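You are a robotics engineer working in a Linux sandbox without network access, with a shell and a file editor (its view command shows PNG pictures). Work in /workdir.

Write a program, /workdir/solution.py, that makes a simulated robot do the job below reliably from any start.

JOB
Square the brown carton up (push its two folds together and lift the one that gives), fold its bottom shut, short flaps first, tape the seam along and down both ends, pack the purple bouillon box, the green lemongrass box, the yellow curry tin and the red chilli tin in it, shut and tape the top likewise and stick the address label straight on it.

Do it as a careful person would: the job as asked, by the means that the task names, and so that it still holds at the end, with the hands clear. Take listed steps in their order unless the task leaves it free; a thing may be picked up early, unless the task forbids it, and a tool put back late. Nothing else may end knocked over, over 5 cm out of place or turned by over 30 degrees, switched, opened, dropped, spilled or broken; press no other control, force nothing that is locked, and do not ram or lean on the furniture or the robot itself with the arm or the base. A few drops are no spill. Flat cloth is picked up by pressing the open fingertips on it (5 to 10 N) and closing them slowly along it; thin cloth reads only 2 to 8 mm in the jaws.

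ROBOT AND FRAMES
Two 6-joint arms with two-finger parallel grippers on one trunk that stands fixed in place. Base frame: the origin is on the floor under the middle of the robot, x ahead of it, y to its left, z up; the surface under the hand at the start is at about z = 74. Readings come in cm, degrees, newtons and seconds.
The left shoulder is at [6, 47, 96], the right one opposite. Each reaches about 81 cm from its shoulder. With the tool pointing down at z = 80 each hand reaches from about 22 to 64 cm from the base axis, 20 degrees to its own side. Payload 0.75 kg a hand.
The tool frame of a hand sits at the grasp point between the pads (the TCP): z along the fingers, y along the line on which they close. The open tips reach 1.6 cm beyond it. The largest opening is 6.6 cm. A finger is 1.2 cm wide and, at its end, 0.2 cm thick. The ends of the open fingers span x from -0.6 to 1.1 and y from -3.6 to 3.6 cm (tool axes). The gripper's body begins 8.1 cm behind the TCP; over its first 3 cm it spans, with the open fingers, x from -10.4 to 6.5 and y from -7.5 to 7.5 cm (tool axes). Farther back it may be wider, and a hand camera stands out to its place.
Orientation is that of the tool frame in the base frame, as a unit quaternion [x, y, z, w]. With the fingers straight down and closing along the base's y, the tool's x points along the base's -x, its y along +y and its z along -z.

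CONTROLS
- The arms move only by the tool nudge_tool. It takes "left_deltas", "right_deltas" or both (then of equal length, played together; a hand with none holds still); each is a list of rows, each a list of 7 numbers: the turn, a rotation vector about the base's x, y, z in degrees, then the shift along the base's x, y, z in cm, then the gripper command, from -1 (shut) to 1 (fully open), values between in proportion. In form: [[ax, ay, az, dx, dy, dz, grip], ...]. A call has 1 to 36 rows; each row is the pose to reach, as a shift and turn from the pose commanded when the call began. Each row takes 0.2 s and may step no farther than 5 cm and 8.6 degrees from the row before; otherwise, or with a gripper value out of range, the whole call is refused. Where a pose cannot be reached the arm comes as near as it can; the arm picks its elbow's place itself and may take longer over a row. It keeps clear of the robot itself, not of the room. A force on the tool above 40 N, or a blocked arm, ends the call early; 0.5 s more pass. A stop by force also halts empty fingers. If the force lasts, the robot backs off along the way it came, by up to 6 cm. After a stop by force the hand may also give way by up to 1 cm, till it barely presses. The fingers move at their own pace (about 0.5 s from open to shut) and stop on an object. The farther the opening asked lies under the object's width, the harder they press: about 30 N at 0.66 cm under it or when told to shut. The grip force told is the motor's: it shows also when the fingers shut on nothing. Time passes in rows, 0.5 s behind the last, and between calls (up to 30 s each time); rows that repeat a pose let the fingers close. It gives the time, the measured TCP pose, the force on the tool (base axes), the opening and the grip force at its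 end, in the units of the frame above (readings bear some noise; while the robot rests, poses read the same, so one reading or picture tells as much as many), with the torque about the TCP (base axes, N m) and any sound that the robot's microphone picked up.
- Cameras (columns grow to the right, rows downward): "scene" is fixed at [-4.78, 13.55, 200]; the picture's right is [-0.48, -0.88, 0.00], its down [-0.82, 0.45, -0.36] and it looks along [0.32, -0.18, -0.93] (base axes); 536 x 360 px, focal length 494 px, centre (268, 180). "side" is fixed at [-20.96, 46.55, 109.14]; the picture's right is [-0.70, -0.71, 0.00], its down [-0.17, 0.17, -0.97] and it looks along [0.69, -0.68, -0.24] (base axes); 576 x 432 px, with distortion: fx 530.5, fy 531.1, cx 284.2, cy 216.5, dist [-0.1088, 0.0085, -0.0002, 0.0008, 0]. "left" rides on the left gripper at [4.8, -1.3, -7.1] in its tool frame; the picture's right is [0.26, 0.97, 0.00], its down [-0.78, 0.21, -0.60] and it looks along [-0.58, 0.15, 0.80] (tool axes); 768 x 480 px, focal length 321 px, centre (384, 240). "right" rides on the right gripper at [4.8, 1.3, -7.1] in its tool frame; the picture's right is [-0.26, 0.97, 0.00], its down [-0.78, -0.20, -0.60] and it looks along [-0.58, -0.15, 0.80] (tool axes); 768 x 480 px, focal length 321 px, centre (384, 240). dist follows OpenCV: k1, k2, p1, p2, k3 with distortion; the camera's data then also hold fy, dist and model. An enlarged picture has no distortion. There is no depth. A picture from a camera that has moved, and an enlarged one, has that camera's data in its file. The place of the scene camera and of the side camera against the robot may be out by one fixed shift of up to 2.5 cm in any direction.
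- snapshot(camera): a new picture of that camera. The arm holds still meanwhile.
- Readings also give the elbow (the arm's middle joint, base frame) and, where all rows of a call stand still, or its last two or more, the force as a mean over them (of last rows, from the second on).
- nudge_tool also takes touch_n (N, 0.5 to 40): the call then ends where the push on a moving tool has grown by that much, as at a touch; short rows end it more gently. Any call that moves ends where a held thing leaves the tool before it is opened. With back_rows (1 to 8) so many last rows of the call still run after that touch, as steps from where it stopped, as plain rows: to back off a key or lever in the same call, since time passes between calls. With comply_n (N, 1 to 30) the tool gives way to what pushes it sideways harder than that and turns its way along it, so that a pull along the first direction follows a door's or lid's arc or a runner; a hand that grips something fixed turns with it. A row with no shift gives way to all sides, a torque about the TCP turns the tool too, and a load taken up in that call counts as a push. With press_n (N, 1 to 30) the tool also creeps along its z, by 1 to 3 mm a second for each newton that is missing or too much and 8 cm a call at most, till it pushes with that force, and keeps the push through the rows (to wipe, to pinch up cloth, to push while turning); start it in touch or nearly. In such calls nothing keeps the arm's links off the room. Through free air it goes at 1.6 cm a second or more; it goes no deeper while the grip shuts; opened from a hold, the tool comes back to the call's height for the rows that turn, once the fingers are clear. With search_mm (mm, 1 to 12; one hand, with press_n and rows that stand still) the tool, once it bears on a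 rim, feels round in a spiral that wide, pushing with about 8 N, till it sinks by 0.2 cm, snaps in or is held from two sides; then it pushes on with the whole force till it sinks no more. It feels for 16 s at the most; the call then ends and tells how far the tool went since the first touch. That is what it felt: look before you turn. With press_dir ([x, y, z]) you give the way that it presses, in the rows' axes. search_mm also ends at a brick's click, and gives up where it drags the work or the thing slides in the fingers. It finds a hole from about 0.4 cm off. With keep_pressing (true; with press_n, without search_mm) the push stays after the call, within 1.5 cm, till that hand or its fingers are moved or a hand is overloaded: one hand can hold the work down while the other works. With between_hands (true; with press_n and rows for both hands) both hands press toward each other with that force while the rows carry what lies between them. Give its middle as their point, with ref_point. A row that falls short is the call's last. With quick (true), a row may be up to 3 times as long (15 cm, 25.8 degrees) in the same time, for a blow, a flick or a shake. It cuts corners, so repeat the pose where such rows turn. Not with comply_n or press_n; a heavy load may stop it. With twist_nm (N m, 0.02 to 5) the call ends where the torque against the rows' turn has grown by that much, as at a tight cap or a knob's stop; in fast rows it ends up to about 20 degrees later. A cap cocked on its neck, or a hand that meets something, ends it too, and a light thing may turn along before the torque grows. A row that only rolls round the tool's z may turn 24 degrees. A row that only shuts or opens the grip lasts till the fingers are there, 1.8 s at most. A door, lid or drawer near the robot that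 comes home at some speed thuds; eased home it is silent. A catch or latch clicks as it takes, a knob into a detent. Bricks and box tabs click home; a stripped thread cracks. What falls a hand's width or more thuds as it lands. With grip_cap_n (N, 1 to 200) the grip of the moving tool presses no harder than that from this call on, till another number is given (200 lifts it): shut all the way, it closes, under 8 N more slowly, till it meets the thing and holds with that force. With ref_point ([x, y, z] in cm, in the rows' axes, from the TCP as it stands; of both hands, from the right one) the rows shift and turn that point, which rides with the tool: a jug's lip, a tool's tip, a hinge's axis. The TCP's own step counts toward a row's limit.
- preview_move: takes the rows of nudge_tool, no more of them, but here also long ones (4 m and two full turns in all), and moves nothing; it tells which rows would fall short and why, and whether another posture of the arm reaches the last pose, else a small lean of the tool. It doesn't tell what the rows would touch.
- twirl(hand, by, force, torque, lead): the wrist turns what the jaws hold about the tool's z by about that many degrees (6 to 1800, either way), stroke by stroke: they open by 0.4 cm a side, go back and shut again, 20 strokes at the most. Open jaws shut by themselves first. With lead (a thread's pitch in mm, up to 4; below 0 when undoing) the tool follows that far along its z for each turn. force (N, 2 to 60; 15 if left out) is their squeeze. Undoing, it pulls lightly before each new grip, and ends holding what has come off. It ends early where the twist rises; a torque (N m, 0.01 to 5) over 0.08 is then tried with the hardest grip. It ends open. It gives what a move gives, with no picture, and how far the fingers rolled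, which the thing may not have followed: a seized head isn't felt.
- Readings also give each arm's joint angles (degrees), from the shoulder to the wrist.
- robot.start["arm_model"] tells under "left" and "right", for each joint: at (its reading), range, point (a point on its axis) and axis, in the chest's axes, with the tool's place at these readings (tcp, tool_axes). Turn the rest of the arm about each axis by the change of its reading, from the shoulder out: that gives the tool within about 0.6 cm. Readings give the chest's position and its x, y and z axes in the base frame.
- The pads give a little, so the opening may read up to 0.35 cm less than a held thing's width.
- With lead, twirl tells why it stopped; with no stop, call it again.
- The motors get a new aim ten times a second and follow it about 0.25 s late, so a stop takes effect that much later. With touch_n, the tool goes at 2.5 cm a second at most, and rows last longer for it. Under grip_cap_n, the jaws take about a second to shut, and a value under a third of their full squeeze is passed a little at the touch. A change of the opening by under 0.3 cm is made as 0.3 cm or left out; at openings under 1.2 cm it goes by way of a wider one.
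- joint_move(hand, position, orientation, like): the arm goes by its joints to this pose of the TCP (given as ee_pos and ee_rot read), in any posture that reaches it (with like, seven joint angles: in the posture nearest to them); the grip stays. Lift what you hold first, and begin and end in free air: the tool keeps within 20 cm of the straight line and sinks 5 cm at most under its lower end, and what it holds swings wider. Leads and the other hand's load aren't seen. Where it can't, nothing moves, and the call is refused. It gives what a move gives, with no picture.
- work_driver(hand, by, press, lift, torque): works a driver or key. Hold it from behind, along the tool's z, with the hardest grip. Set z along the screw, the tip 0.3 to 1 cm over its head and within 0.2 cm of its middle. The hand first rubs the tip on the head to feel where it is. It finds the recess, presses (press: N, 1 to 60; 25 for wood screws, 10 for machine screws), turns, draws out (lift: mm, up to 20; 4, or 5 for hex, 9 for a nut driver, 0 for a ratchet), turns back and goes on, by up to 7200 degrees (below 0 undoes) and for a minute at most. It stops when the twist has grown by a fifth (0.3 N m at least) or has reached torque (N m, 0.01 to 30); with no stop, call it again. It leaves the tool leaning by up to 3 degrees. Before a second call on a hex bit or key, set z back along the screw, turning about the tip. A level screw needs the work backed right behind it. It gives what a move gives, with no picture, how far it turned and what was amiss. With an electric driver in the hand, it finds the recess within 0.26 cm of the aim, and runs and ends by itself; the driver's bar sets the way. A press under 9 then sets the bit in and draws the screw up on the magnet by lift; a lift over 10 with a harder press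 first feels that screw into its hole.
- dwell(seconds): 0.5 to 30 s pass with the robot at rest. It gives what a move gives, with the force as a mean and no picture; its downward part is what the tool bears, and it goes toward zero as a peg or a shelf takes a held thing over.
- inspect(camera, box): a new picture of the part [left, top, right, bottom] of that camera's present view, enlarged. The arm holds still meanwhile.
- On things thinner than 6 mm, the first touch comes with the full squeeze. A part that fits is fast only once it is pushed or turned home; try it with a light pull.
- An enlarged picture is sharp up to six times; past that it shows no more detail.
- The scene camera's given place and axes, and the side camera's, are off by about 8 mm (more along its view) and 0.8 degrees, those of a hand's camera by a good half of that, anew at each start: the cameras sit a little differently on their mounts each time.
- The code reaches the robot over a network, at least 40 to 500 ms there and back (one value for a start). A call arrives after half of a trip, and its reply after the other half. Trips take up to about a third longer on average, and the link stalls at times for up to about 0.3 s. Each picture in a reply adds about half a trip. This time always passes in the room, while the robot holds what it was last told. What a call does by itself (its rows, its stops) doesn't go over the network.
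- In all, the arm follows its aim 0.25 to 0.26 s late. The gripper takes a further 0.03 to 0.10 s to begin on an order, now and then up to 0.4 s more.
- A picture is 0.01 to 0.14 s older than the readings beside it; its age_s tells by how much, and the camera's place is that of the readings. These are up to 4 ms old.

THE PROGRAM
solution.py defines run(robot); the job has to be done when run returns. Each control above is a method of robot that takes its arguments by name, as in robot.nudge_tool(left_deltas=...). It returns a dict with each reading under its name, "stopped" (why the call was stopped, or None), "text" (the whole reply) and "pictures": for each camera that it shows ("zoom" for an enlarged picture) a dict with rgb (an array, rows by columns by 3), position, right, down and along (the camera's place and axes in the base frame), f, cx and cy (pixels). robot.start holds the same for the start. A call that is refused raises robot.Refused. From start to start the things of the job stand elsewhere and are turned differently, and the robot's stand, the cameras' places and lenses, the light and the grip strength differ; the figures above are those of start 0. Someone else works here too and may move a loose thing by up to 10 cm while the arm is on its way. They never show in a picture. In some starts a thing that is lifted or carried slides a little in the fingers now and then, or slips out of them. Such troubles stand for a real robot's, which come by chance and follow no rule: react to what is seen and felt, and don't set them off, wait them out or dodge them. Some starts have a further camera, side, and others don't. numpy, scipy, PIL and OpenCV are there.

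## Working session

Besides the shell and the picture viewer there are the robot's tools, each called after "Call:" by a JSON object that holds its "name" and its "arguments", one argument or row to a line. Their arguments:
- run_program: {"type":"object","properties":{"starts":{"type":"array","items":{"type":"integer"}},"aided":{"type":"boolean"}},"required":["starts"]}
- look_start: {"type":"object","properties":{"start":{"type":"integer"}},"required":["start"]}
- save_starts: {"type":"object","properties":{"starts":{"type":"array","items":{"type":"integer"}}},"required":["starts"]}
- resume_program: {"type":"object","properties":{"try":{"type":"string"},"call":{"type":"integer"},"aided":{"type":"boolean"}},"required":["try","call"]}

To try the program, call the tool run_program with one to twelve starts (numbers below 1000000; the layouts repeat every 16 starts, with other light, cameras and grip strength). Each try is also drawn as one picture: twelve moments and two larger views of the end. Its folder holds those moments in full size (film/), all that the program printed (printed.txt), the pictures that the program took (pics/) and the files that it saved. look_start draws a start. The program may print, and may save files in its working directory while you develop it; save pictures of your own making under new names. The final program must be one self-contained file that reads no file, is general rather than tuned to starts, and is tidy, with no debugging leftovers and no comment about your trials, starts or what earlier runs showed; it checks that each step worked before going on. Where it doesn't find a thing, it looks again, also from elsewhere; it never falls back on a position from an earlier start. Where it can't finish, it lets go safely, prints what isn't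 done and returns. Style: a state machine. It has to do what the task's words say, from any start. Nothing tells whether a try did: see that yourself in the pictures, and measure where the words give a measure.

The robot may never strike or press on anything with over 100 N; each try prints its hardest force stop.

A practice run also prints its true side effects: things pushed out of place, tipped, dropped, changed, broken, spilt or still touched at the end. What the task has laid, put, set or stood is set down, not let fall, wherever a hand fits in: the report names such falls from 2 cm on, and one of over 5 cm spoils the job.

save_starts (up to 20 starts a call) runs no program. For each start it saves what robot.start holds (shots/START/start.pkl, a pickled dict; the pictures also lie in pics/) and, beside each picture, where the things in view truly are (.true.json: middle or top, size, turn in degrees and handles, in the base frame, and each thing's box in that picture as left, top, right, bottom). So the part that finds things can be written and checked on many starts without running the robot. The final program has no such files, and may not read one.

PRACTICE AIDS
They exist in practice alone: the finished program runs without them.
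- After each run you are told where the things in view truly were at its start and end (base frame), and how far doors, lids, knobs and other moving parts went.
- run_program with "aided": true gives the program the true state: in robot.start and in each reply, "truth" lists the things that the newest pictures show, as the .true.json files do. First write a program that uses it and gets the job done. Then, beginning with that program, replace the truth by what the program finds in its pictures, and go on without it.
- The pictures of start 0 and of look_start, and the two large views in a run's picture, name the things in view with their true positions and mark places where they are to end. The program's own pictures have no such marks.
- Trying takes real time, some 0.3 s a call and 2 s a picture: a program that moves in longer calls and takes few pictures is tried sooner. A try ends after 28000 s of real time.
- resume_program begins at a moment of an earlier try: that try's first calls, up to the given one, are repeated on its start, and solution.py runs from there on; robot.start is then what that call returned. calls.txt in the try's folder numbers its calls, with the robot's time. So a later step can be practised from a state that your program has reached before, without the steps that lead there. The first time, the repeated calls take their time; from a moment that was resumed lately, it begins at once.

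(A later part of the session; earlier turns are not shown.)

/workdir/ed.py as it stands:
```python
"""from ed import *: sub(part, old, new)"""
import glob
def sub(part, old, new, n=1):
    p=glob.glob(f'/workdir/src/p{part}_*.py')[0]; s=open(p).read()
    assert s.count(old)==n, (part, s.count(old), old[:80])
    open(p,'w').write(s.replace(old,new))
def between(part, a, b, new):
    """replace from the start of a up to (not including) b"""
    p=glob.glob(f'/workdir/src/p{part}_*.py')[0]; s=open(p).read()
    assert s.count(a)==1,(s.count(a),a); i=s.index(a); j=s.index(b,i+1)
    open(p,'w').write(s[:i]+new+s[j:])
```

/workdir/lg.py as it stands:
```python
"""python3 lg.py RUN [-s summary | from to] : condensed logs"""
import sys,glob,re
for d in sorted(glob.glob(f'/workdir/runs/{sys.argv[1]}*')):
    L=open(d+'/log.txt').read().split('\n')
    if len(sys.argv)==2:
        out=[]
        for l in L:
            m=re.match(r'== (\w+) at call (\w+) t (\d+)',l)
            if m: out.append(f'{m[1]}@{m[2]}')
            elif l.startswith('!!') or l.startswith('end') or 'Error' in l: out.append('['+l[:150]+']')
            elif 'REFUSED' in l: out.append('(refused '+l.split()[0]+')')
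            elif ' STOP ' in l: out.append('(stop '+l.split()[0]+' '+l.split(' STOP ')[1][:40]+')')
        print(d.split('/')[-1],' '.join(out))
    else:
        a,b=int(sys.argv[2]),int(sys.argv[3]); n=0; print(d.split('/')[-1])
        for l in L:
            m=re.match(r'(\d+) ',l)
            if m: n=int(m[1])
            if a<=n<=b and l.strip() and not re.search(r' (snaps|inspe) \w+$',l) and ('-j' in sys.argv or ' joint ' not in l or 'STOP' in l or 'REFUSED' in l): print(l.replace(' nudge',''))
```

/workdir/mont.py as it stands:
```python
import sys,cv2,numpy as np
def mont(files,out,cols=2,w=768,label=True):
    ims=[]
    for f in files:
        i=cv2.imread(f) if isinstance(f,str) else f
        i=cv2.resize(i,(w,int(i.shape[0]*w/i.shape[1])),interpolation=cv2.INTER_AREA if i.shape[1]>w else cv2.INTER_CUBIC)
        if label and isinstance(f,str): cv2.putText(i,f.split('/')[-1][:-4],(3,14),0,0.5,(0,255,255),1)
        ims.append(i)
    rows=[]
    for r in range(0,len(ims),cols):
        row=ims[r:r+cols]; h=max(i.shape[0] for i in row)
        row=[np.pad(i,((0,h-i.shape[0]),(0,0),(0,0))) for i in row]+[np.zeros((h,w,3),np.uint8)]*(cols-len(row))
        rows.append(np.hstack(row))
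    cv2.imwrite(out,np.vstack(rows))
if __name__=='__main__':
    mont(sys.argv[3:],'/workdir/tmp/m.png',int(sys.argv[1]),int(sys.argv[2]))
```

```bash
cd /workdir
python3 lg.py 077 | cut -c1-900; for s in 24 16 21 17; do grep -h "stand_up:" runs/077_start$s/log.txt | grep -v "joint\|snaps\|inspe\| R1 " | sed 's/ nudge//; s/stand_up://' | cut -c1-120 | awk 'NR<=26'; echo; done | head -90
```

```text
077_start16 survey@None calibrate@2 take_stock@64 make_room@64 make_room@97 make_room@119 make_room@134 stand_up@134 [!! stand_up: the flap slipped off the finger] make_room@160 stand_up@160 square@181 short_flaps@199 (stop 223 stopped in row 15 (right hand): the forc) [!! short_flaps: stopped in row 15 (right hand): the force on the tool passed its limit at 49 N (the readings are from after the stop); the commanded p] short_flaps@233 [!! short_flaps the carton does not look as it should] [end t 378 cpu 18]
077_start17 survey@None calibrate@2 take_stock@62 make_room@62 make_room@93 make_room@115 make_room@130 stand_up@130 square@154 short_flaps@173 [!! short_flaps: a short flap has sprung back] short_flaps@216 [!! short_flaps: a short flap has sprung back] short_flaps@245 [!! short_flaps a short flap has sprung back] [end t 349 cpu 24]
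077_start21 survey@None calibrate@2 take_stock@66 make_room@66 make_room@99 make_room@114 stand_up@114 (stop 134 stopped in row 5 (right hand): the force) [!! stand_up: stopped in row 5 (right hand): the force on the tool passed its limit at 48 N (the readings are from after the stop); the commanded pose ] make_room@141 stand_up@141 square@165 (refused 168) short_flaps@185 long_flaps@215 fetch_gun@245 [!! fetch_gun: cannot see how the gun hangs] review@273 fetch_gun@278 [!! fetch_gun cannot see how the gun hangs] [end t 403 cpu 20]
077_start24 survey@None calibrate@2 take_stock@62 make_room@62 stand_up@62 [!! stand_up: the flap slipped off the finger] make_room@96 make_room@113 make_room@133 make_room@152 stand_up@152 [!! stand_up: the flap slipped off the finger] make_room@179 make_room@200 make_room@218 stand_up@218 [!! stand_up out of the right arm's reach] [end t 292 cpu 21]
82 108s 1367 R4 tip[34.5 -17.6 77.5] lag[0.2 0 0.2] a1 F[-1 -2 3] w6.60
83 109s 1368 R2 tip[34.5 -17.6 77.2] lag[0.2 0 0.1] a1 F[-2 -3 3] w6.60
84 110s 1368 R2 tip[34.5 -17.7 76.8] lag[0.2 0.1 0.2] a1 F[-1 -3 4] w6.60
85 112s 1368 R2 tip[34.4 -17.7 76.7] lag[0.3 0.1 -0 ] a1 F[-10 -9 18] w6.54
86 113s 1370 R3 tip[34.6 -17.7 76.8] lag[0.1 0.1 0.2] a0 F[-3 -2 4] w6.60
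87 114s 1371 R2 tip[34.7 -17.7 77 ] lag[0.1 0.3 0.2] a1 F[-0 -1 -5] w6.60
88 116s 1371 R2 tip[34.8 -17.6 77.1] lag[-0 0.3 0.1] a0 F[-2 -2 -1] w6.60
89 118s 1372 R8 tip[37.9 -16.8 76.8] lag[-0 0.2 0.4] a1 F[-3 -3 3] w6.60
90 126s 1375 R36 tip[47.8 -14.5 93.6] lag[0 0.2 0.5] a1 F[-4 -4 -0] w0.00
    1377
!!  the flap slipped off the finger
164 206s 1367 R4 tip[37.6 -15.6 78.3] lag[-0.2 -0.6 -0.6] a1 F[-3 -2 3] w6.57
165 207s 1368 R2 tip[37.3 -15.9 77.4] lag[0.1 -0.3 -0.1] a0 F[1 2 2] w6.57
166 208s 1368 R2 tip[37.3 -16 76.9] lag[0.1 -0.3 0.1] a1 F[-0 -0 3] w6.57
167 209s 1368 R2 tip[37.3 -16 76.7] lag[0.1 -0.2 -0.1] a1 F[-5 -6 11] w6.54
168 210s 1368 R2 tip[37.3 -16 76.7] lag[0.1 -0.2 -0.4] a1 F[-12 -9 21] w6.48
169 212s 1370 R3 tip[37.3 -16.2 76.8] lag[0.1 -0.1 0.2] a0 F[-0 -1 4] w6.57
170 213s 1371 R2 tip[37.5 -16.4 76.9] lag[0 0.1 0.3] a0 F[1 3 -6] w6.57
171 214s 1371 R2 tip[37.4 -16.3 77 ] lag[0 0.1 0.3] a0 F[0 -1 -6] w6.57
172 216s 1372 R8 tip[40.4 -15.4 77 ] lag[0.2 0.1 0.3] a1 F[-3 -4 4] w6.57
173 224s 1375 R36 tip[50.4 -12.5 93.5] lag[0.1 0 0.6] a1 F[-6 -5 -1] w0.00
    1377
!!  the flap slipped off the finger
    1363 goto:377

146 190s 1367 R4 tip[33.3 -29.1 77.8] lag[0.1 0 -0.1] a0 F[-1 -2 4] w6.60
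147 191s 1368 R2 tip[33.2 -29.2 77.2] lag[0.2 0.1 0.2] a1 F[-2 -2 5] w6.60
148 192s 1368 R2 tip[33.2 -29.1 76.8] lag[0.2 0 0.2] a0 F[-2 -2 4] w6.60
149 193s 1368 R2 tip[33.2 -29.1 76.7] lag[0.2 -0 -0.1] a1 F[-12 -6 19] w6.46
150 194s 1370 R3 tip[33.3 -29.2 76.9] lag[0.1 0.1 0.2] a0 F[-1 -2 4] w6.60
151 196s 1371 R2 tip[33.5 -29 77.3] lag[0 -0 -0.1] a0 F[-1 -0 -5] w6.60
152 197s 1371 R2 tip[33.3 -29.3 76.8] lag[0.1 0.2 0.2] a1 F[1 2 4] w6.60
153 199s 1372 R8 tip[36.7 -29.3 76.9] lag[-0 0.2 0.2] a0 F[-3 -1 4] w6.60
154 207s 1375 R36 tip[46.8 -29.5 93.7] lag[0.1 0.3 0.5] a1 F[-4 -2 -0] w0.00
    1377
!!  the flap slipped off the finger
170 224s 1367 R4 tip[37.5 -30.6 77.4] lag[0.1 0.3 0.2] a1 F[-2 -3 5] w6.58
171 225s 1368 R2 tip[37.7 -30.5 77.3] lag[-0.1 0.2 0.1] a0 F[-2 -2 6] w6.58
172 226s 1368 R2 tip[37.7 -30.5 76.9] lag[-0.1 0.1 0.1] a0 F[-2 -2 5] w6.58
173 228s 1368 R2 tip[37.7 -30.4 76.7] lag[-0.1 0.1 -0.1] a0 F[-8 -4 15] w6.49
174 229s 1370 R3 tip[37.7 -30.3 77 ] lag[-0.1 -0 0.1] a0 F[-1 -0 4] w6.58
175 231s 1372 R8 tip[40.9 -30 77.1] lag[-0.1 0 -0 ] a0 F[-4 -3 6] w6.54
176 239s 1375 R36 tip[51 -28.8 94.1] lag[0.1 -0 0.2] a0 F[-7 -2 0] w0.34
177 242s 1378 R7 tip[48.6 -29.4 98.8] lag[-0.1 0.3 0.3] a0 F[-8 -3 -4] w0.34
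178 243s 1379 R3 tip[48.4 -29.5 98.2] lag[0 0.3 0.4] a1 F[0 -0 3] w0.34
179 244s 1380 R2 tip[48.4 -29.5 98.1] lag[0.1 0.3 0.5] a1 F[2 1 3] w1.45
180 247s 1381 R7 tip[48.5 -29.5 95.3] lag[0 0.4 0.2] a1 F[1 1 4] w1.45
181 248s 1382 R3 tip[48.5 -29.5 95.3] lag[-0 0.3 0.3] a1 F[2 0 6] w0.26

126 142s 1367 R4 tip[34.8 -25.6 77.7] lag[-0 -0 -0] a0 F[-3 -4 4] w6.55
127 143s 1368 R2 tip[34.9 -25.6 77.2] lag[-0.1 0 0.2] a0 F[-1 -3 5] w6.55
128 144s 1368 R2 tip[34.8 -25.7 76.9] lag[-0 0.1 0.1] a0 F[-2 -2 5] w6.55
129 145s 1368 R2 tip[34.8 -25.6 76.7] lag[0 0 -0.1] a0 F[-7 -4 14] w6.50
130 146s 1368 R2 tip[34.8 -25.6 76.7] lag[-0 0 -0.4] a1 F[-17 -12 31] w6.41
131 147s 1370 R3 tip[34.8 -25.6 76.8] lag[0 -0 0.2] a0 F[-1 -3 4] w6.55
132 148s 1371 R2 tip[34.9 -25 77.6] lag[-0.1 -0.6 -0.4] a1 F[1 1 -6] w6.55
133 150s 1371 R2 tip[34.7 -25.5 76.7] lag[-0 -0.6 -0 ] a1 F[1 2 4] w6.52
134 151s 1372 R8 tip[35 -25.1 76.7] lag[2.8 -0.3 -0 ] a3 F[-1 0 4] w6.50 STOP stopped in row 5 (right hand): the force o
    1372 shift:329 move:326 move:439 play:422
!!  stopped in row 5 (right hand): the force on the tool passed its limit at 48 N (the readings are from after the stop)
151 166s 1367 R4 tip[34.6 -25.3 77.4] lag[0.2 -0.2 0.2] a1 F[-2 -3 6] w6.55
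152 167s 1368 R2 tip[34.6 -25.3 77.2] lag[0.2 -0.3 0.1] a1 F[-0 -1 4] w6.55
153 168s 1368 R2 tip[34.6 -25.3 76.9] lag[0.2 -0.2 0.1] a0 F[-1 -1 3] w6.55
154 170s 1368 R2 tip[34.6 -25.4 76.7] lag[0.3 -0.2 -0.1] a1 F[-6 -4 11] w6.52
155 170s 1368 R2 tip[34.5 -25.3 76.7] lag[0.3 -0.2 -0.4] a1 F[-14 -7 26] w6.44
156 172s 1370 R3 tip[34.7 -25.4 77.1] lag[0.1 -0.2 -0.1] a1 F[-1 -2 3] w6.55
157 173s 1371 R2 tip[34.9 -25.5 77.1] lag[0.1 -0.2 -0.1] a0 F[0 2 3] w6.55
158 174s 1371 R2 tip[34.9 -25.5 76.9] lag[0 -0.3 -0 ] a0 F[1 2 3] w6.55
159 176s 1372 R8 tip[37.7 -25.2 76.7] lag[0.3 -0 0.2] a1 F[-5 -3 5] w6.55
160 184s 1375 R36 tip[47.7 -22.8 93.7] lag[0.4 -0.2 0.4] a1 F[-6 -4 -1] w0.39
161 186s 1378 R7 tip[45.4 -23.5 98.4] lag[0.2 -0.1 0.6] a1 F[-8 -5 -5] w0.25
162 187s 1379 R2 tip[45.5 -23.4 98.4] lag[0.1 -0.1 0.6] a1 F[0 2 2] w0.25
163 188s 1380 R2 tip[45.4 -23.3 98.4] lag[0.2 -0.2 0.6] a1 F[-3 -1 1] w1.43
164 190s 1381 R7 tip[45.5 -23.3 95.8] lag[0.1 -0.2 0.2] a1 F[2 1 4] w1.43
165 192s 1382 R3 tip[45.5 -23.3 95.8] lag[0.1 -0.2 0.2] a1 F[-1 -0 4] w0.25

142 156s 1367 R4 tip[34.5 -28.9 77.6] lag[0.2 -0.1 0.1] a0 F[-1 -3 3] w6.60
143 157s 1368 R2 tip[34.6 -28.9 77.2] lag[0.2 -0.1 0.1] a0 F[-2 -3 3] w6.60
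144 158s 1368 R2 tip[34.6 -28.9 76.8] lag[0.1 -0.1 0.1] a1 F[-2 -2 4] w6.60
145 158s 1368 R2 tip[34.6 -28.9 76.7] lag[0.1 -0.1 -0 ] a1 F[-9 -4 16] w6.51
146 160s 1368 R2 tip[34.6 -28.9 76.6] lag[0.2 -0.1 -0.3] a1 F[-14 -5 27] w6.44
147 161s 1370 R3 tip[34.8 -29 76.9] lag[-0 -0 0.1] a0 F[-1 -3 3] w6.60
148 163s 1372 R8 tip[37.9 -29.2 77 ] lag[0 -0 -0.1] a0 F[-4 -3 4] w6.60
149 171s 1375 R36 tip[48.1 -29.8 93.9] lag[0.2 -0.1 0.2] a1 F[-6 -2 -0] w0.23
150 173s 1378 R7 tip[45.7 -29.8 98.5] lag[0 0.1 0.4] a0 F[-8 -3 -4] w0.23
151 174s 1379 R2 tip[45.6 -29.9 98.2] lag[0.1 0.1 0.5] a1 F[0 0 0] w0.23
152 175s 1380 R2 tip[45.6 -29.9 98.2] lag[0.2 0.1 0.5] a1 F[-1 0 1] w1.45
153 177s 1381 R7 tip[45.5 -29.9 95.6] lag[0.2 0.2 0.1] a0 F[1 1 3] w1.45
154 178s 1382 R3 tip[45.5 -29.9 95.5] lag[0.2 0.2 0.2] a0 F[-4 -2 4] w0.25
```

```bash
cd /workdir && for s in 24 16; do grep -h -A1 "fit.* card.* x\[" runs/077_start$s/log.txt | grep truth | cut -c1-60 | uniq | head -8; echo; done; ls runs/077_start24/film runs/077_start16/film | tr '\n' ' '; python3 mont.py 2 640 runs/077_start24/f*trouble_right.jpg runs/077_start16/f*trouble_right.jpg
```

```text
      truth front[43.1 -2.4 74.2] yaw -76.0 tilt 0 
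      truth front[43.1 -2.4 74.2] yaw -76.0 tilt 0 mid[44.9 
      truth front[46.3 -0.5 74.2] yaw -75.0 tilt 0 mid[48.2 
      truth front[45.3 -0.7 74.2] yaw -74.0 tilt 0 
      truth front[48.7 0.7 74.2] yaw -69.0 tilt 0 
      truth front[48.7 0.7 74.2] yaw -69.0 tilt 0 mid[51.4 -
      truth front[45.6 -0.6 74.2] yaw -74.0 tilt 0 

      truth front[40.5 -16.9 74.2] yaw -94.0 tilt 0 
      truth front[40.5 -16.9 74.2] yaw -94.0 tilt 0 mid[40. 
      truth front[45.3 -16.2 74.2] yaw -90.0 tilt 0 
      truth front[45.3 -16.2 74.2] yaw -90.0 tilt 0 mid[45.3
      truth front[48. -16.1 74.2] yaw -83.0 tilt 0 
      truth front[48. -16.1 74.2] yaw -83.0 tilt 0 mid[48.9 
      truth front[34.7 -20.1 86.6] yaw -45.0 tilt 90 
      truth front[34.7 -20.1 86.6] yaw -45.0 tilt 90 mid[40.

runs/077_start16/film: 00_0s.png 01_18s.png 02_51s.png 03_77s.png 04_100s.png 05_111s.png 06_142s.png 07_171s.png 08_207s.png 09_252s.png 10_333s.png 11_383s.png  runs/077_start24/film: 00_0s.png 01_17s.png 02_48s.png 03_73s.png 04_95s.png 05_106s.png 06_140s.png 07_164s.png 08_185s.png 09_208s.png 10_265s.png 11_294s.png 
```

```bash
cd /workdir && python3 lg.py 077_start21 215 293 | cut -c1-210 | grep -v "clear:" | head -75
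```

```text
077_start21
215 284s short_flaps:1499 L4 tip[26.7 -4.5 100.2] lag[0.1 0 0.3] a1 F[4 -11 1] w6.61 R4 tip[48.3 -24.2 98.8] lag[0.2 -0 0.7] a1 F[-9 -4 -1] w6.58
    fit 218_058 card share 0.87 n 530 x[38.8 -14.7 -44.4 88. -0.8 92.5 2.1 89.8 -0.4 0.4 -2.5 0.8] sd 0.04
      truth front[33.3 -19.9 86.6] yaw -44.0 tilt 90 mid[38.8 -14.5 86.6] rbf96 rw87 lbf94 lw87 bbf0 fbf-0 bw93 rtf-0 ltf-0
== long_flaps at call 215 t 284 cpu 17
219 286s long_flaps:1522 L1 tip[26.7 -4.3 100.5] lag[0 -0.1 0.1] a0 F[6 -11 3] w5.01 R1 tip[48.5 -24.2 99.1] lag[-0 -0 0.4] a1 F[-9 -2 -2] w6.58
      truth front[ 33.3 -19.9  86.6] yaw -44.0 tilt 90 mid[ 38.8 -14.5  86.6] rbf96 rw87 lbf94 lw87 bbf0 fbf-0 bw93 rtf-0 ltf-0
    fit 228_059 card share 0.88 n 449 x[38.7 -14.7 -44.4 88.2 -0.4 93.3 0.9 93.3 1. -3. -2.5 0.5] sd 0.05
      truth front[33.3 -19.9 86.6] yaw -44.0 tilt 90 mid[38.8 -14.5 86.6] fbf-0 bbf0 lbf94 lw87 rbf96 bw93 ftf0 rw87 ltf-0
229 297s long_flaps:1528 L6 tip[40.6 -5.9 96.9] lag[-0.1 -0 0.1] a0 F[-4 6 0] w5.01 R6 tip[30.7 -24.7 95.9] lag[0.1 0.1 -0 ] a0 F[-4 -4 -2] w6.58
      truth front[ 33.3 -19.9  86.6] yaw -44.0 tilt 90 mid[ 38.8 -14.5  86.6] fbf-0 bbf0 lbf94 bw93 lw87 rbf96 rw87 ftf0 btf1
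231 298s long_flaps:1529 L2 tip[40.7 -5.9 96.9] lag[-0.1 -0 0.1] a1 F[-2 2 1] w0.25
      truth front[ 33.3 -19.9  86.6] yaw -44.0 tilt 90 mid[ 38.8 -14.5  86.6] fbf-0 bbf0 lbf94 bw93 lw87 rbf95 rw87 ftf0 btf1
233 300s long_flaps:1532 L2 tip[40.7 -5.9 96.9] lag[-0.1 -0 0.1] a1 F[-2 3 1] w0.25
      truth front[ 33.3 -19.9  86.6] yaw -44.0 tilt 90 mid[ 38.8 -14.5  86.6] fbf-0 bbf0 lbf93 bw93 lw87 rbf95 rw87 ftf0 btf1
235 304s long_flaps:1533 R20 tip[36.7 -19.3 90.9] lag[-0.7 0.1 -0.8] a2 F[3 -1 8] w6.61
      truth front[ 34.5 -19.7  86.5] yaw -43.0 tilt 90 mid[ 39.9 -14.1  86.6] fbf83 bbf1 rbf95 lbf89 rw88 bw92 ftf11 lw88 rtf-0
    fit 238_060 card share 0.90 n 308 x[39.7 -14.3 -43.1 89. 84.7 92.7 3.8 93.3 8.7 -3.1 -2.5 0.9] sd 0.04
      truth front[34.5 -19.7 86.5] yaw -43.0 tilt 89 mid[39.9 -14.1 86.6] fbf83 bbf1 rbf95 lbf89 rw88 bw92 ftf11 lw88 rtf-0
239 308s long_flaps:1536 L13 tip[38.8 -8.5 94.6] lag[-1.3 -0.9 -0.1] a3 F[-2 16 3] w0.25 R13 tip[37.5 -19 90.4] lag[-0.3 0.1 -0.4] a1 F[-6 -5 5] w6.58
      truth front[ 35.2 -19.5  86.6] yaw -41.0 tilt 89 mid[ 40.5 -13.9  86.7] fbf90 lbf90 bbf57 rbf95 lw87 bw93 rw87 ftf2 ltf-0
241 312s long_flaps:1538 L15 tip[36.4 -11.7 92.4] lag[-0.3 0.7 -3.6] a4 F[2 -4 18] w4.54
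      truth front[ 35.1 -20.2  86.6] yaw -39.0 tilt 90 mid[ 40.2 -14.4  86.6] fbf90 lbf90 bbf90 lw87 rbf95 bw93 rw87 ftf4 ltf-0
243 314s long_flaps:1539 R5 tip[35.1 -21.4 100.6] lag[0.1 0.2 -0.6] a1 F[1 1 -5] w6.58
      truth front[ 35.1 -20.1  86.6] yaw -39.0 tilt 90 mid[ 40.2 -14.4  86.6] lbf90 fbf90 bbf90 lw87 bw93 rbf95 ltf-0 ftf3 rw87
    fit 247_061 card share 0.86 n 388 x[39.9 -14.5 -39.4 87.9 91.6 87.2 102.3 90.3 3.4 -1.4 -2.5 1.7] sd 0.04
      truth front[35.1 -20.1 86.6] yaw -39.0 tilt 90 mid[40.2 -14.4 86.6] lbf90 fbf90 bbf90 lw87 bw93 rbf95 ltf-0 ftf3 rw87
== fetch_gun at call 245 t 317 cpu 18
    fit 249_062 red share 0.86 n 113 x[43.2 -45.2 9.2] sd 0.05 | tin [36.3, 3.6, 75.8] -136.0 t0
250 319s fetch_gun:1569 R1 tip[32.4 -69.3 104.7] lag[0.1 -0 -0.1] a0 F[3 -1 -2] w6.58
    fit 252_063 red share 0.98 n 62 x[43.4 -45.4 9.2] sd 0.17 | tin [36.3, 3.6, 75.8] -136.0 t0 | gun [43.6, -45.1, 76.9] 10.0 t0
253 325s fetch_gun:1572 R7 tip[32.7 -49.1 75.5] lag[-0.2 0 -0.1] a0 F[2 -1 4] w6.58
254 326s fetch_gun:1573 R2 tip[32.6 -49.1 75.4] lag[-0.2 0 -0 ] a0 F[4 -1 6] w2.16
255 334s fetch_gun:1578 R36 tip[47.1 -43.5 114.6] lag[0.1 0 0.4] a1 F[-10 -1 -11] w2.16
256 338s fetch_gun:1578 R19 tip[54.3 -29.9 114.7] lag[0.2 0.2 0.8] a1 F[9 0 -1] w2.16
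257 341s fetch_gun:1581 R10 tip[58.9 -28.4 114 ] lag[0 0.2 1 ] a1 F[-12 -3 -10] w2.16
    fit 259_064 tape share 0.39 n 82 x[0.8 -0.2 0.9 -0.3 -6. -0.2] sd 0.28 | gun [59.4, -28.9, 102.8] 100.0 t95
    fetch_gun:1582 see_gun:1596
      truth front[ 35.2 -20.1  86.6] yaw -39.0 tilt 90 mid[ 40.2 -14.4  86.6] lbf90 fbf90 bbf90 lw87 bw93 rbf95 ltf-0 ftf3
!! fetch_gun: cannot see how the gun hangs
263 350s lay_gun:1635<let_go:1227 R36 tip[44.2 -48.9 115.2] lag[0.2 -0 0.1] a0 F[12 0 4] w2.16
264 352s lay_gun:1635<let_go:1227 R9 tip[36 -48.5 103.5] lag[0.4 0.1 -0.1] a0 F[8 -1 -1] w2.16
265 358s lay_gun:1636<let_go:1227 R28 tip[32.4 -49.1 75.7] lag[0.1 0.1 -0.1] a0 F[1 -0 2] w2.16
266 360s lay_gun:1637<let_go:1227 R2 tip[32.3 -49.1 75.6] lag[0.1 0.1 -0 ] a0 F[0 -1 1] w6.61
267 361s lay_gun:1638<let_go:1227 R5 tip[32.3 -49 86.9] lag[0.1 0 -0.3] a1 F[0 0 -4] w6.61
== review at call 273 t 372 cpu 19
    fit 274_065 card share 0.89 n 221 x[39.8 -14.5 -39.5 87.5 90. 87.6 97.3 90. 2.7 -0.5 -2.5 1.2] sd 0.05
      truth front[35. -19.9 86.6] yaw -39.0 tilt 90 
275 374s review:1672 L1 tip[33.5 69.6 105.3] lag[0.1 0.1 -0.2] a0 F[3 2 -2] w4.51
278 380s review:1674 L8 tip[36.2 -12 93.1] lag[-0.2 0.7 -4 ] a5 F[-3 6 22] w4.82
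== fetch_gun at call 278 t 380 cpu 19
    fit 280_066 red share 0.81 n 107 x[43.2 -45.5 9. ] sd 0.05 | tin [36.3, 3.6, 75.8] -136.0 t0
281 382s fetch_gun:1569 R1 tip[32.2 -69.1 104.2] lag[0.1 0 -0.2] a0 F[3 -3 2] w6.61
    fit 283_067 red share 1.00 n 62 x[43.4 -45.7 9. ] sd 0.16 | tin [36.3, 3.6, 75.8] -136.0 t0 | gun [43.6, -45.4, 76.9] 10.0 t0
284 387s fetch_gun:1572 R7 tip[32.4 -49.2 75.5] lag[0 -0 -0.1] a0 F[2 0 3] w6.61
285 388s fetch_gun:1573 R2 tip[32.3 -49.3 75.4] lag[0.1 0 -0 ] a0 F[2 -2 8] w2.16
286 396s fetch_gun:1578 R36 tip[47.2 -43.9 114.5] lag[-0.1 0.2 0.6] a1 F[-7 -2 -7] w2.16
287 401s fetch_gun:1578 R19 tip[54.4 -30 114.3] lag[0 0.2 1.2] a2 F[11 0 -2] w2.16
288 403s fetch_gun:1581 R10 tip[58.9 -28.3 113.8] lag[-0.1 0.1 1.2] a2 F[-12 -2 -10] w2.16
    fit 290_068 tape share 0.38 n 81 x[1.1 -0.2 1. -0. -3.2 -0.2] sd 0.28 | gun [58.9, -29.4, 102.4] 129.0 t91
    fetch_gun:1582 see_gun:1596
      truth front[ 34.  -22.6  86.6] yaw -33.0 tilt 90 mid[ 38.5 -16.4  86.6] lbf89 bbf76 fbf53 lw87 bw93 rbf95 ltf-0 btf-3
!! fetch_gun cannot see how the gun hangs
stopped
end t 403 cpu 20
```

```bash
cd /workdir && python3 mont.py 2 640 runs/077_start21/f259_064_*.jpg runs/077_start21/f274_065_0.jpg runs/077_start24/film/09_208s.png
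```

```text
(no output)
```

View /workdir/tmp/m.png

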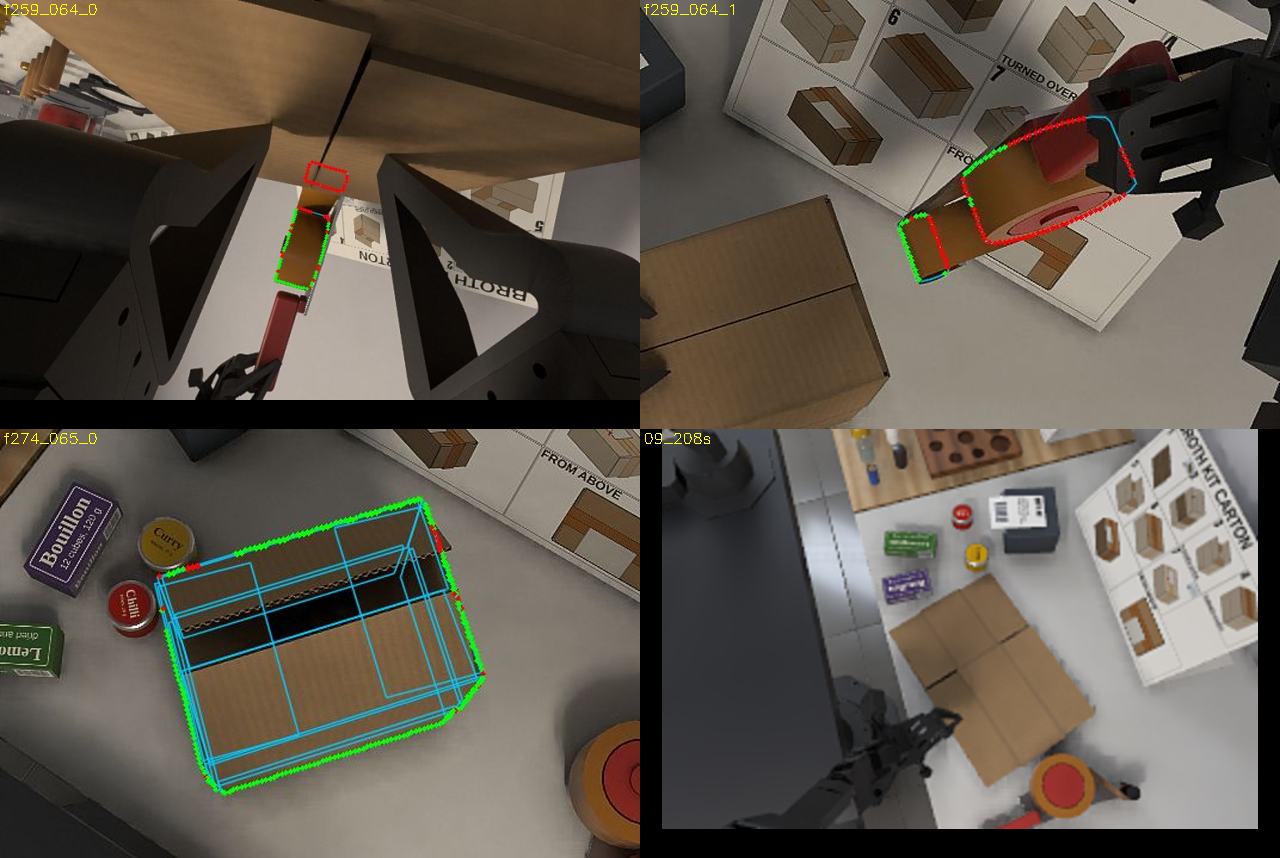

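```bash
cd /workdir && python3 lg.py 077_start16 214 256 | cut -c1-200 | grep -v "clear:" | tail -22; python3 lg.py 077_start17 195 268 | cut -c1-200 | grep -B1 -A1 "fit\|1499" | grep -v "^--" | head -24; ls runs/077_start17/f2[01]*; ls runs/077_start16/f2[2-5]*
```

```text
    fit 234_063 card share 0.90 n 209 x[40.6 -15.4 -44.8 85.6 46.5 13.6 -3.5 10. 1.9 2. -4.5 3.5] sd 0.11
      truth front[35.5 -20. 86.6] yaw -44.0 tilt 90 
235 347s short_flaps:1471 L1 tip[33.2 69.9 105.1] lag[0.1 0.1 -0.1] a0 F[3 3 -1] w6.60 R1 tip[32.8 -69.4 104.9] lag[0.1 -0.1 0 ] a0 F[3 -2 -2] w6.56
    fit 241_064 card share 0.76 n 347 x[41.2 -15.7 -46.3 87.3 51.7 18.2 -2.1 -1. 2.1 4.7 -7.6 -1.2] sd 0.06
      truth front[35.5 -20. 86.6] yaw -44.0 tilt 90 mid[41.3 -14.9 86.6] rbf16 lw86 lbf0 ltf0 rw86 bbf-0 fbf-1 bw94 rtf0
242 358s short_flaps:1483 L6 tip[30.2 -6.3 88.2] lag[0.1 -0 0 ] a0 F[-4 9 0] w6.60 R6 tip[52.6 -26.1 95.3] lag[0 0.3 0.5] a1 F[16 5 2] w6.56
243 364s short_flaps:1493 R26 tip[49.5 -22.2 87 ] lag[-0.1 0.1 -0.4] a0 F[-4 -2 4] w2.24
    fit 245_065 card share 0.86 n 289 x[41.5 -16.1 -46.6 92.7 49.1 150. -5. -3. 4.2 4.7 -6.1 -1.8] sd 0.04
      truth front[36. -20.2 86.7] yaw -46.0 tilt 90 mid[41.7 -15.1 86.7] rbf157 rw88 lw88 lbf0 rtf0 ltf0 bw92 bbf-1 fbf-2
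246 366s short_flaps:1490 L5 tip[29.9 -6.3 95.1] lag[-0 0 -0.1] a0 F[0 -4 -3] w6.60
247 373s short_flaps:1493 L26 tip[33.1 -9.8 87.2] lag[0.3 0.2 -0.5] a0 F[-1 0 -2] w2.19
248 377s short_flaps:1496 L15 tip[34.6 -10.9 97.3] lag[-0 0.1 0.2] a0 F[-8 13 -3] w6.58 R15 tip[48.3 -20.9 97.5] lag[0 0.1 0.2] a0 F[1 1 -3] w6.60
249 378s short_flaps:1499 L4 tip[29.5 -5.9 100.5] lag[0.1 -0 0 ] a0 F[6 -12 2] w6.58 R4 tip[50.5 -25.8 99.7] lag[-0 0.2 -0 ] a1 F[-8 -2 -2] w6.60
    fit 252_066 card share 0.58 n 395 x[40.9 -16.8 -46. 91. 51.4 103.7 -5.4 60. 4.2 4. -6.9 -3.8] sd 0.04
      truth front[35.5 -20.9 86.6] yaw -46.0 tilt 90 mid[41.1 -15.7 86.6] rbf95 lbf87 rw88 lw88 fbf-1 bbf-1 bw92 rtf0 ltf0
    fit 253_067 card share 0.62 n 519 x[40.9 -16.7 -46.4 91.3 50.9 93.4 -4.7 60. 6.1 3.3 -6. -2.8] sd 0.04
      truth front[35.5 -20.9 86.6] yaw -46.0 tilt 90 mid[41.1 -15.7 86.6] rbf95 lbf87 rw88 lw88 fbf-1 bbf-1 bw92 rtf0 ltf0
    short_flaps:1500 see_box:1051
      truth front[ 35.5 -20.9  86.6] yaw -46.0 tilt 90 mid[ 41.1 -15.7  86.6] rbf95 lbf87 rw88 lw88 fbf-1 bbf-1 bw92 rtf0 ltf0
!! short_flaps the carton does not look as it should
stopped
end t 378 cpu 18
077_start17
    fit 195_056 card share 0.96 n 490 x[39.9 -14.2 -44.4 87.9 71.1 21.4 2.1 -1.7 0.5 0.9 -7.4 -2.1] sd 0.04
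      truth front[34.5 -18.9 86.6] yaw -44.0 tilt 90 mid[40.1 -13.6 86.6] rbf19 lw88 lbf0 ltf-0 rw88 bbf0 fbf0 bw92 rtf0
197 255s short_flaps:1493 R25 tip[48.6 -20.4 86.9] lag[-0.3 0.1 -0.3] a0 F[-5 -2 3] w2.21
    fit 199_057 card share 0.94 n 356 x[40.1 -14.2 -44.2 89.1 76.4 148.8 2.1 1.4 0.8 0.9 -7.4 -1.2] sd 0.04
      truth front[34.9 -19.2 86.6] yaw -44.0 tilt 90 mid[40.5 -13.8 86.6] rbf157 rw88 lw88 lbf0 rtf0 ltf-0 bw92 bbf0 fbf0
202 267s short_flaps:1496 L14 tip[32.9 -9.3 97.2] lag[-0.1 0 0.3] a0 F[-4 7 -2] w6.58 R14 tip[47.5 -19 97.3] lag[-0.3 -0 0.2] a0 F[2 0 -4] w6.60
203 268s short_flaps:1499 L4 tip[27.9 -4.3 100.4] lag[0 -0.1 0.1] a0 F[5 -12 2] w6.58 R4 tip[49.5 -24.3 99.2] lag[-0.2 0.2 0.3] a0 F[-7 -2 -3] w6.60
    fit 206_058 card share 0.73 n 495 x[40.1 -14.5 -43.7 87. 92.1 100. 2.3 60. 0.5 -1.1 -7.4 0.3] sd 0.03
      truth front[34.9 -19.5 86.6] yaw -44.0 tilt 90 mid[40.5 -14.2 86.6] rbf94 lbf82 rw87 lw87 fbf0 bbf0 bw93 rtf0 ltf-0
== short_flaps at call 216 t 282 cpu 20
    fit 217_059 card share 0.96 n 291 x[40. -14.5 -43.6 87.2 80. 96.2 1.9 70.2 0.8 -1.1 -4.7 0.7] sd 0.04
      truth front[34.9 -19.5 86.6] yaw -44.0 tilt 90 
218 283s short_flaps:1471 L1 tip[32.8 69.1 104.9] lag[0.1 0.1 -0.1] a0 F[3 2 0] w6.58 R1 tip[32.3 -69.3 104.4] lag[0 -0 0.1] a0 F[2 -2 -1] w6.60
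    fit 224_060 card share 0.80 n 495 x[40.2 -14.6 -43.8 87.9 95.3 94. 2.3 82. 1.7 -1.1 -5.1 -1. ] sd 0.03
      truth front[34.9 -19.5 86.6] yaw -44.0 tilt 90 mid[40.5 -14.2 86.6] rbf94 bbf0 lw87 fbf0 rw87 lbf82 bw93 ltf-0 rtf0
226 297s short_flaps:1493 R18 tip[48.8 -20.9 86.9] lag[-0.1 0.2 -0.2] a0 F[-6 -3 4] w2.21
    fit 228_061 card share 0.85 n 365 x[40.3 -14.7 -42.7 89.6 97.4 152. 2.1 82. 0.5 -1.1 -2.4 -0.9] sd 0.04
      truth front[35.3 -19.8 86.7] yaw -43.0 tilt 90 mid[40.7 -14.3 86.7] rbf158 rw88 lw88 lbf82 rtf0 ltf-0 bw92 bbf0 fbf0
231 306s short_flaps:1496 L14 tip[32.7 -10 97.3] lag[0.2 0 0.2] a1 F[-6 13 -3] w6.55 R14 tip[47.5 -19.4 97.3] lag[0 -0.1 0.2] a0 F[1 2 -4] w6.60
232 308s short_flaps:1499 L4 tip[27.6 -4.9 100.5] lag[0.2 -0.3 0 ] a0 F[6 -11 2] w6.55 R4 tip[49.8 -24.3 99.5] lag[0 -0.1 -0 ] a1 F[-10 -3 -3] w6.60
    fit 235_062 card share 0.76 n 476 x[40.3 -14.6 -42.8 86.8 97.4 101.1 2.5 60.2 0.2 -1.3 -3.3 0.3] sd 0.04
      truth front[35.2 -19.7 86.6] yaw -43.0 tilt 90 mid[40.7 -14.3 86.6] rbf97 lbf96 rw87 lw87 fbf0 bbf0 bw93 rtf0 ltf-0
== short_flaps at call 245 t 322 cpu 22
runs/077_start17/f206_058_0.jpg
runs/077_start17/f206_058_1.jpg
runs/077_start17/f206_058_2.jpg
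runs/077_start17/f207_trouble_scene.jpg
runs/077_start17/f208_trouble_left.jpg
runs/077_start17/f209_trouble_right.jpg
runs/077_start17/f217_059_0.jpg
runs/077_start16/f221_062_0.jpg
runs/077_start16/f221_062_1.jpg
runs/077_start16/f221_062_2.jpg
runs/077_start16/f224_trouble_scene.jpg
runs/077_start16/f225_trouble_left.jpg
runs/077_start16/f226_trouble_right.jpg
runs/077_start16/f234_063_0.jpg
runs/077_start16/f241_064_0.jpg
runs/077_start16/f241_064_1.jpg
runs/077_start16/f241_064_2.jpg
runs/077_start16/f245_065_0.jpg
runs/077_start16/f245_065_1.jpg
runs/077_start16/f252_066_0.jpg
runs/077_start16/f252_066_1.jpg
runs/077_start16/f252_066_2.jpg
runs/077_start16/f253_067_0.jpg
runs/077_start16/f253_067_1.jpg
runs/077_start16/f253_067_2.jpg
runs/077_start16/f253_067_3.jpg
runs/077_start16/f254_trouble_scene.jpg
runs/077_start16/f255_trouble_left.jpg
runs/077_start16/f256_trouble_right.jpg
```

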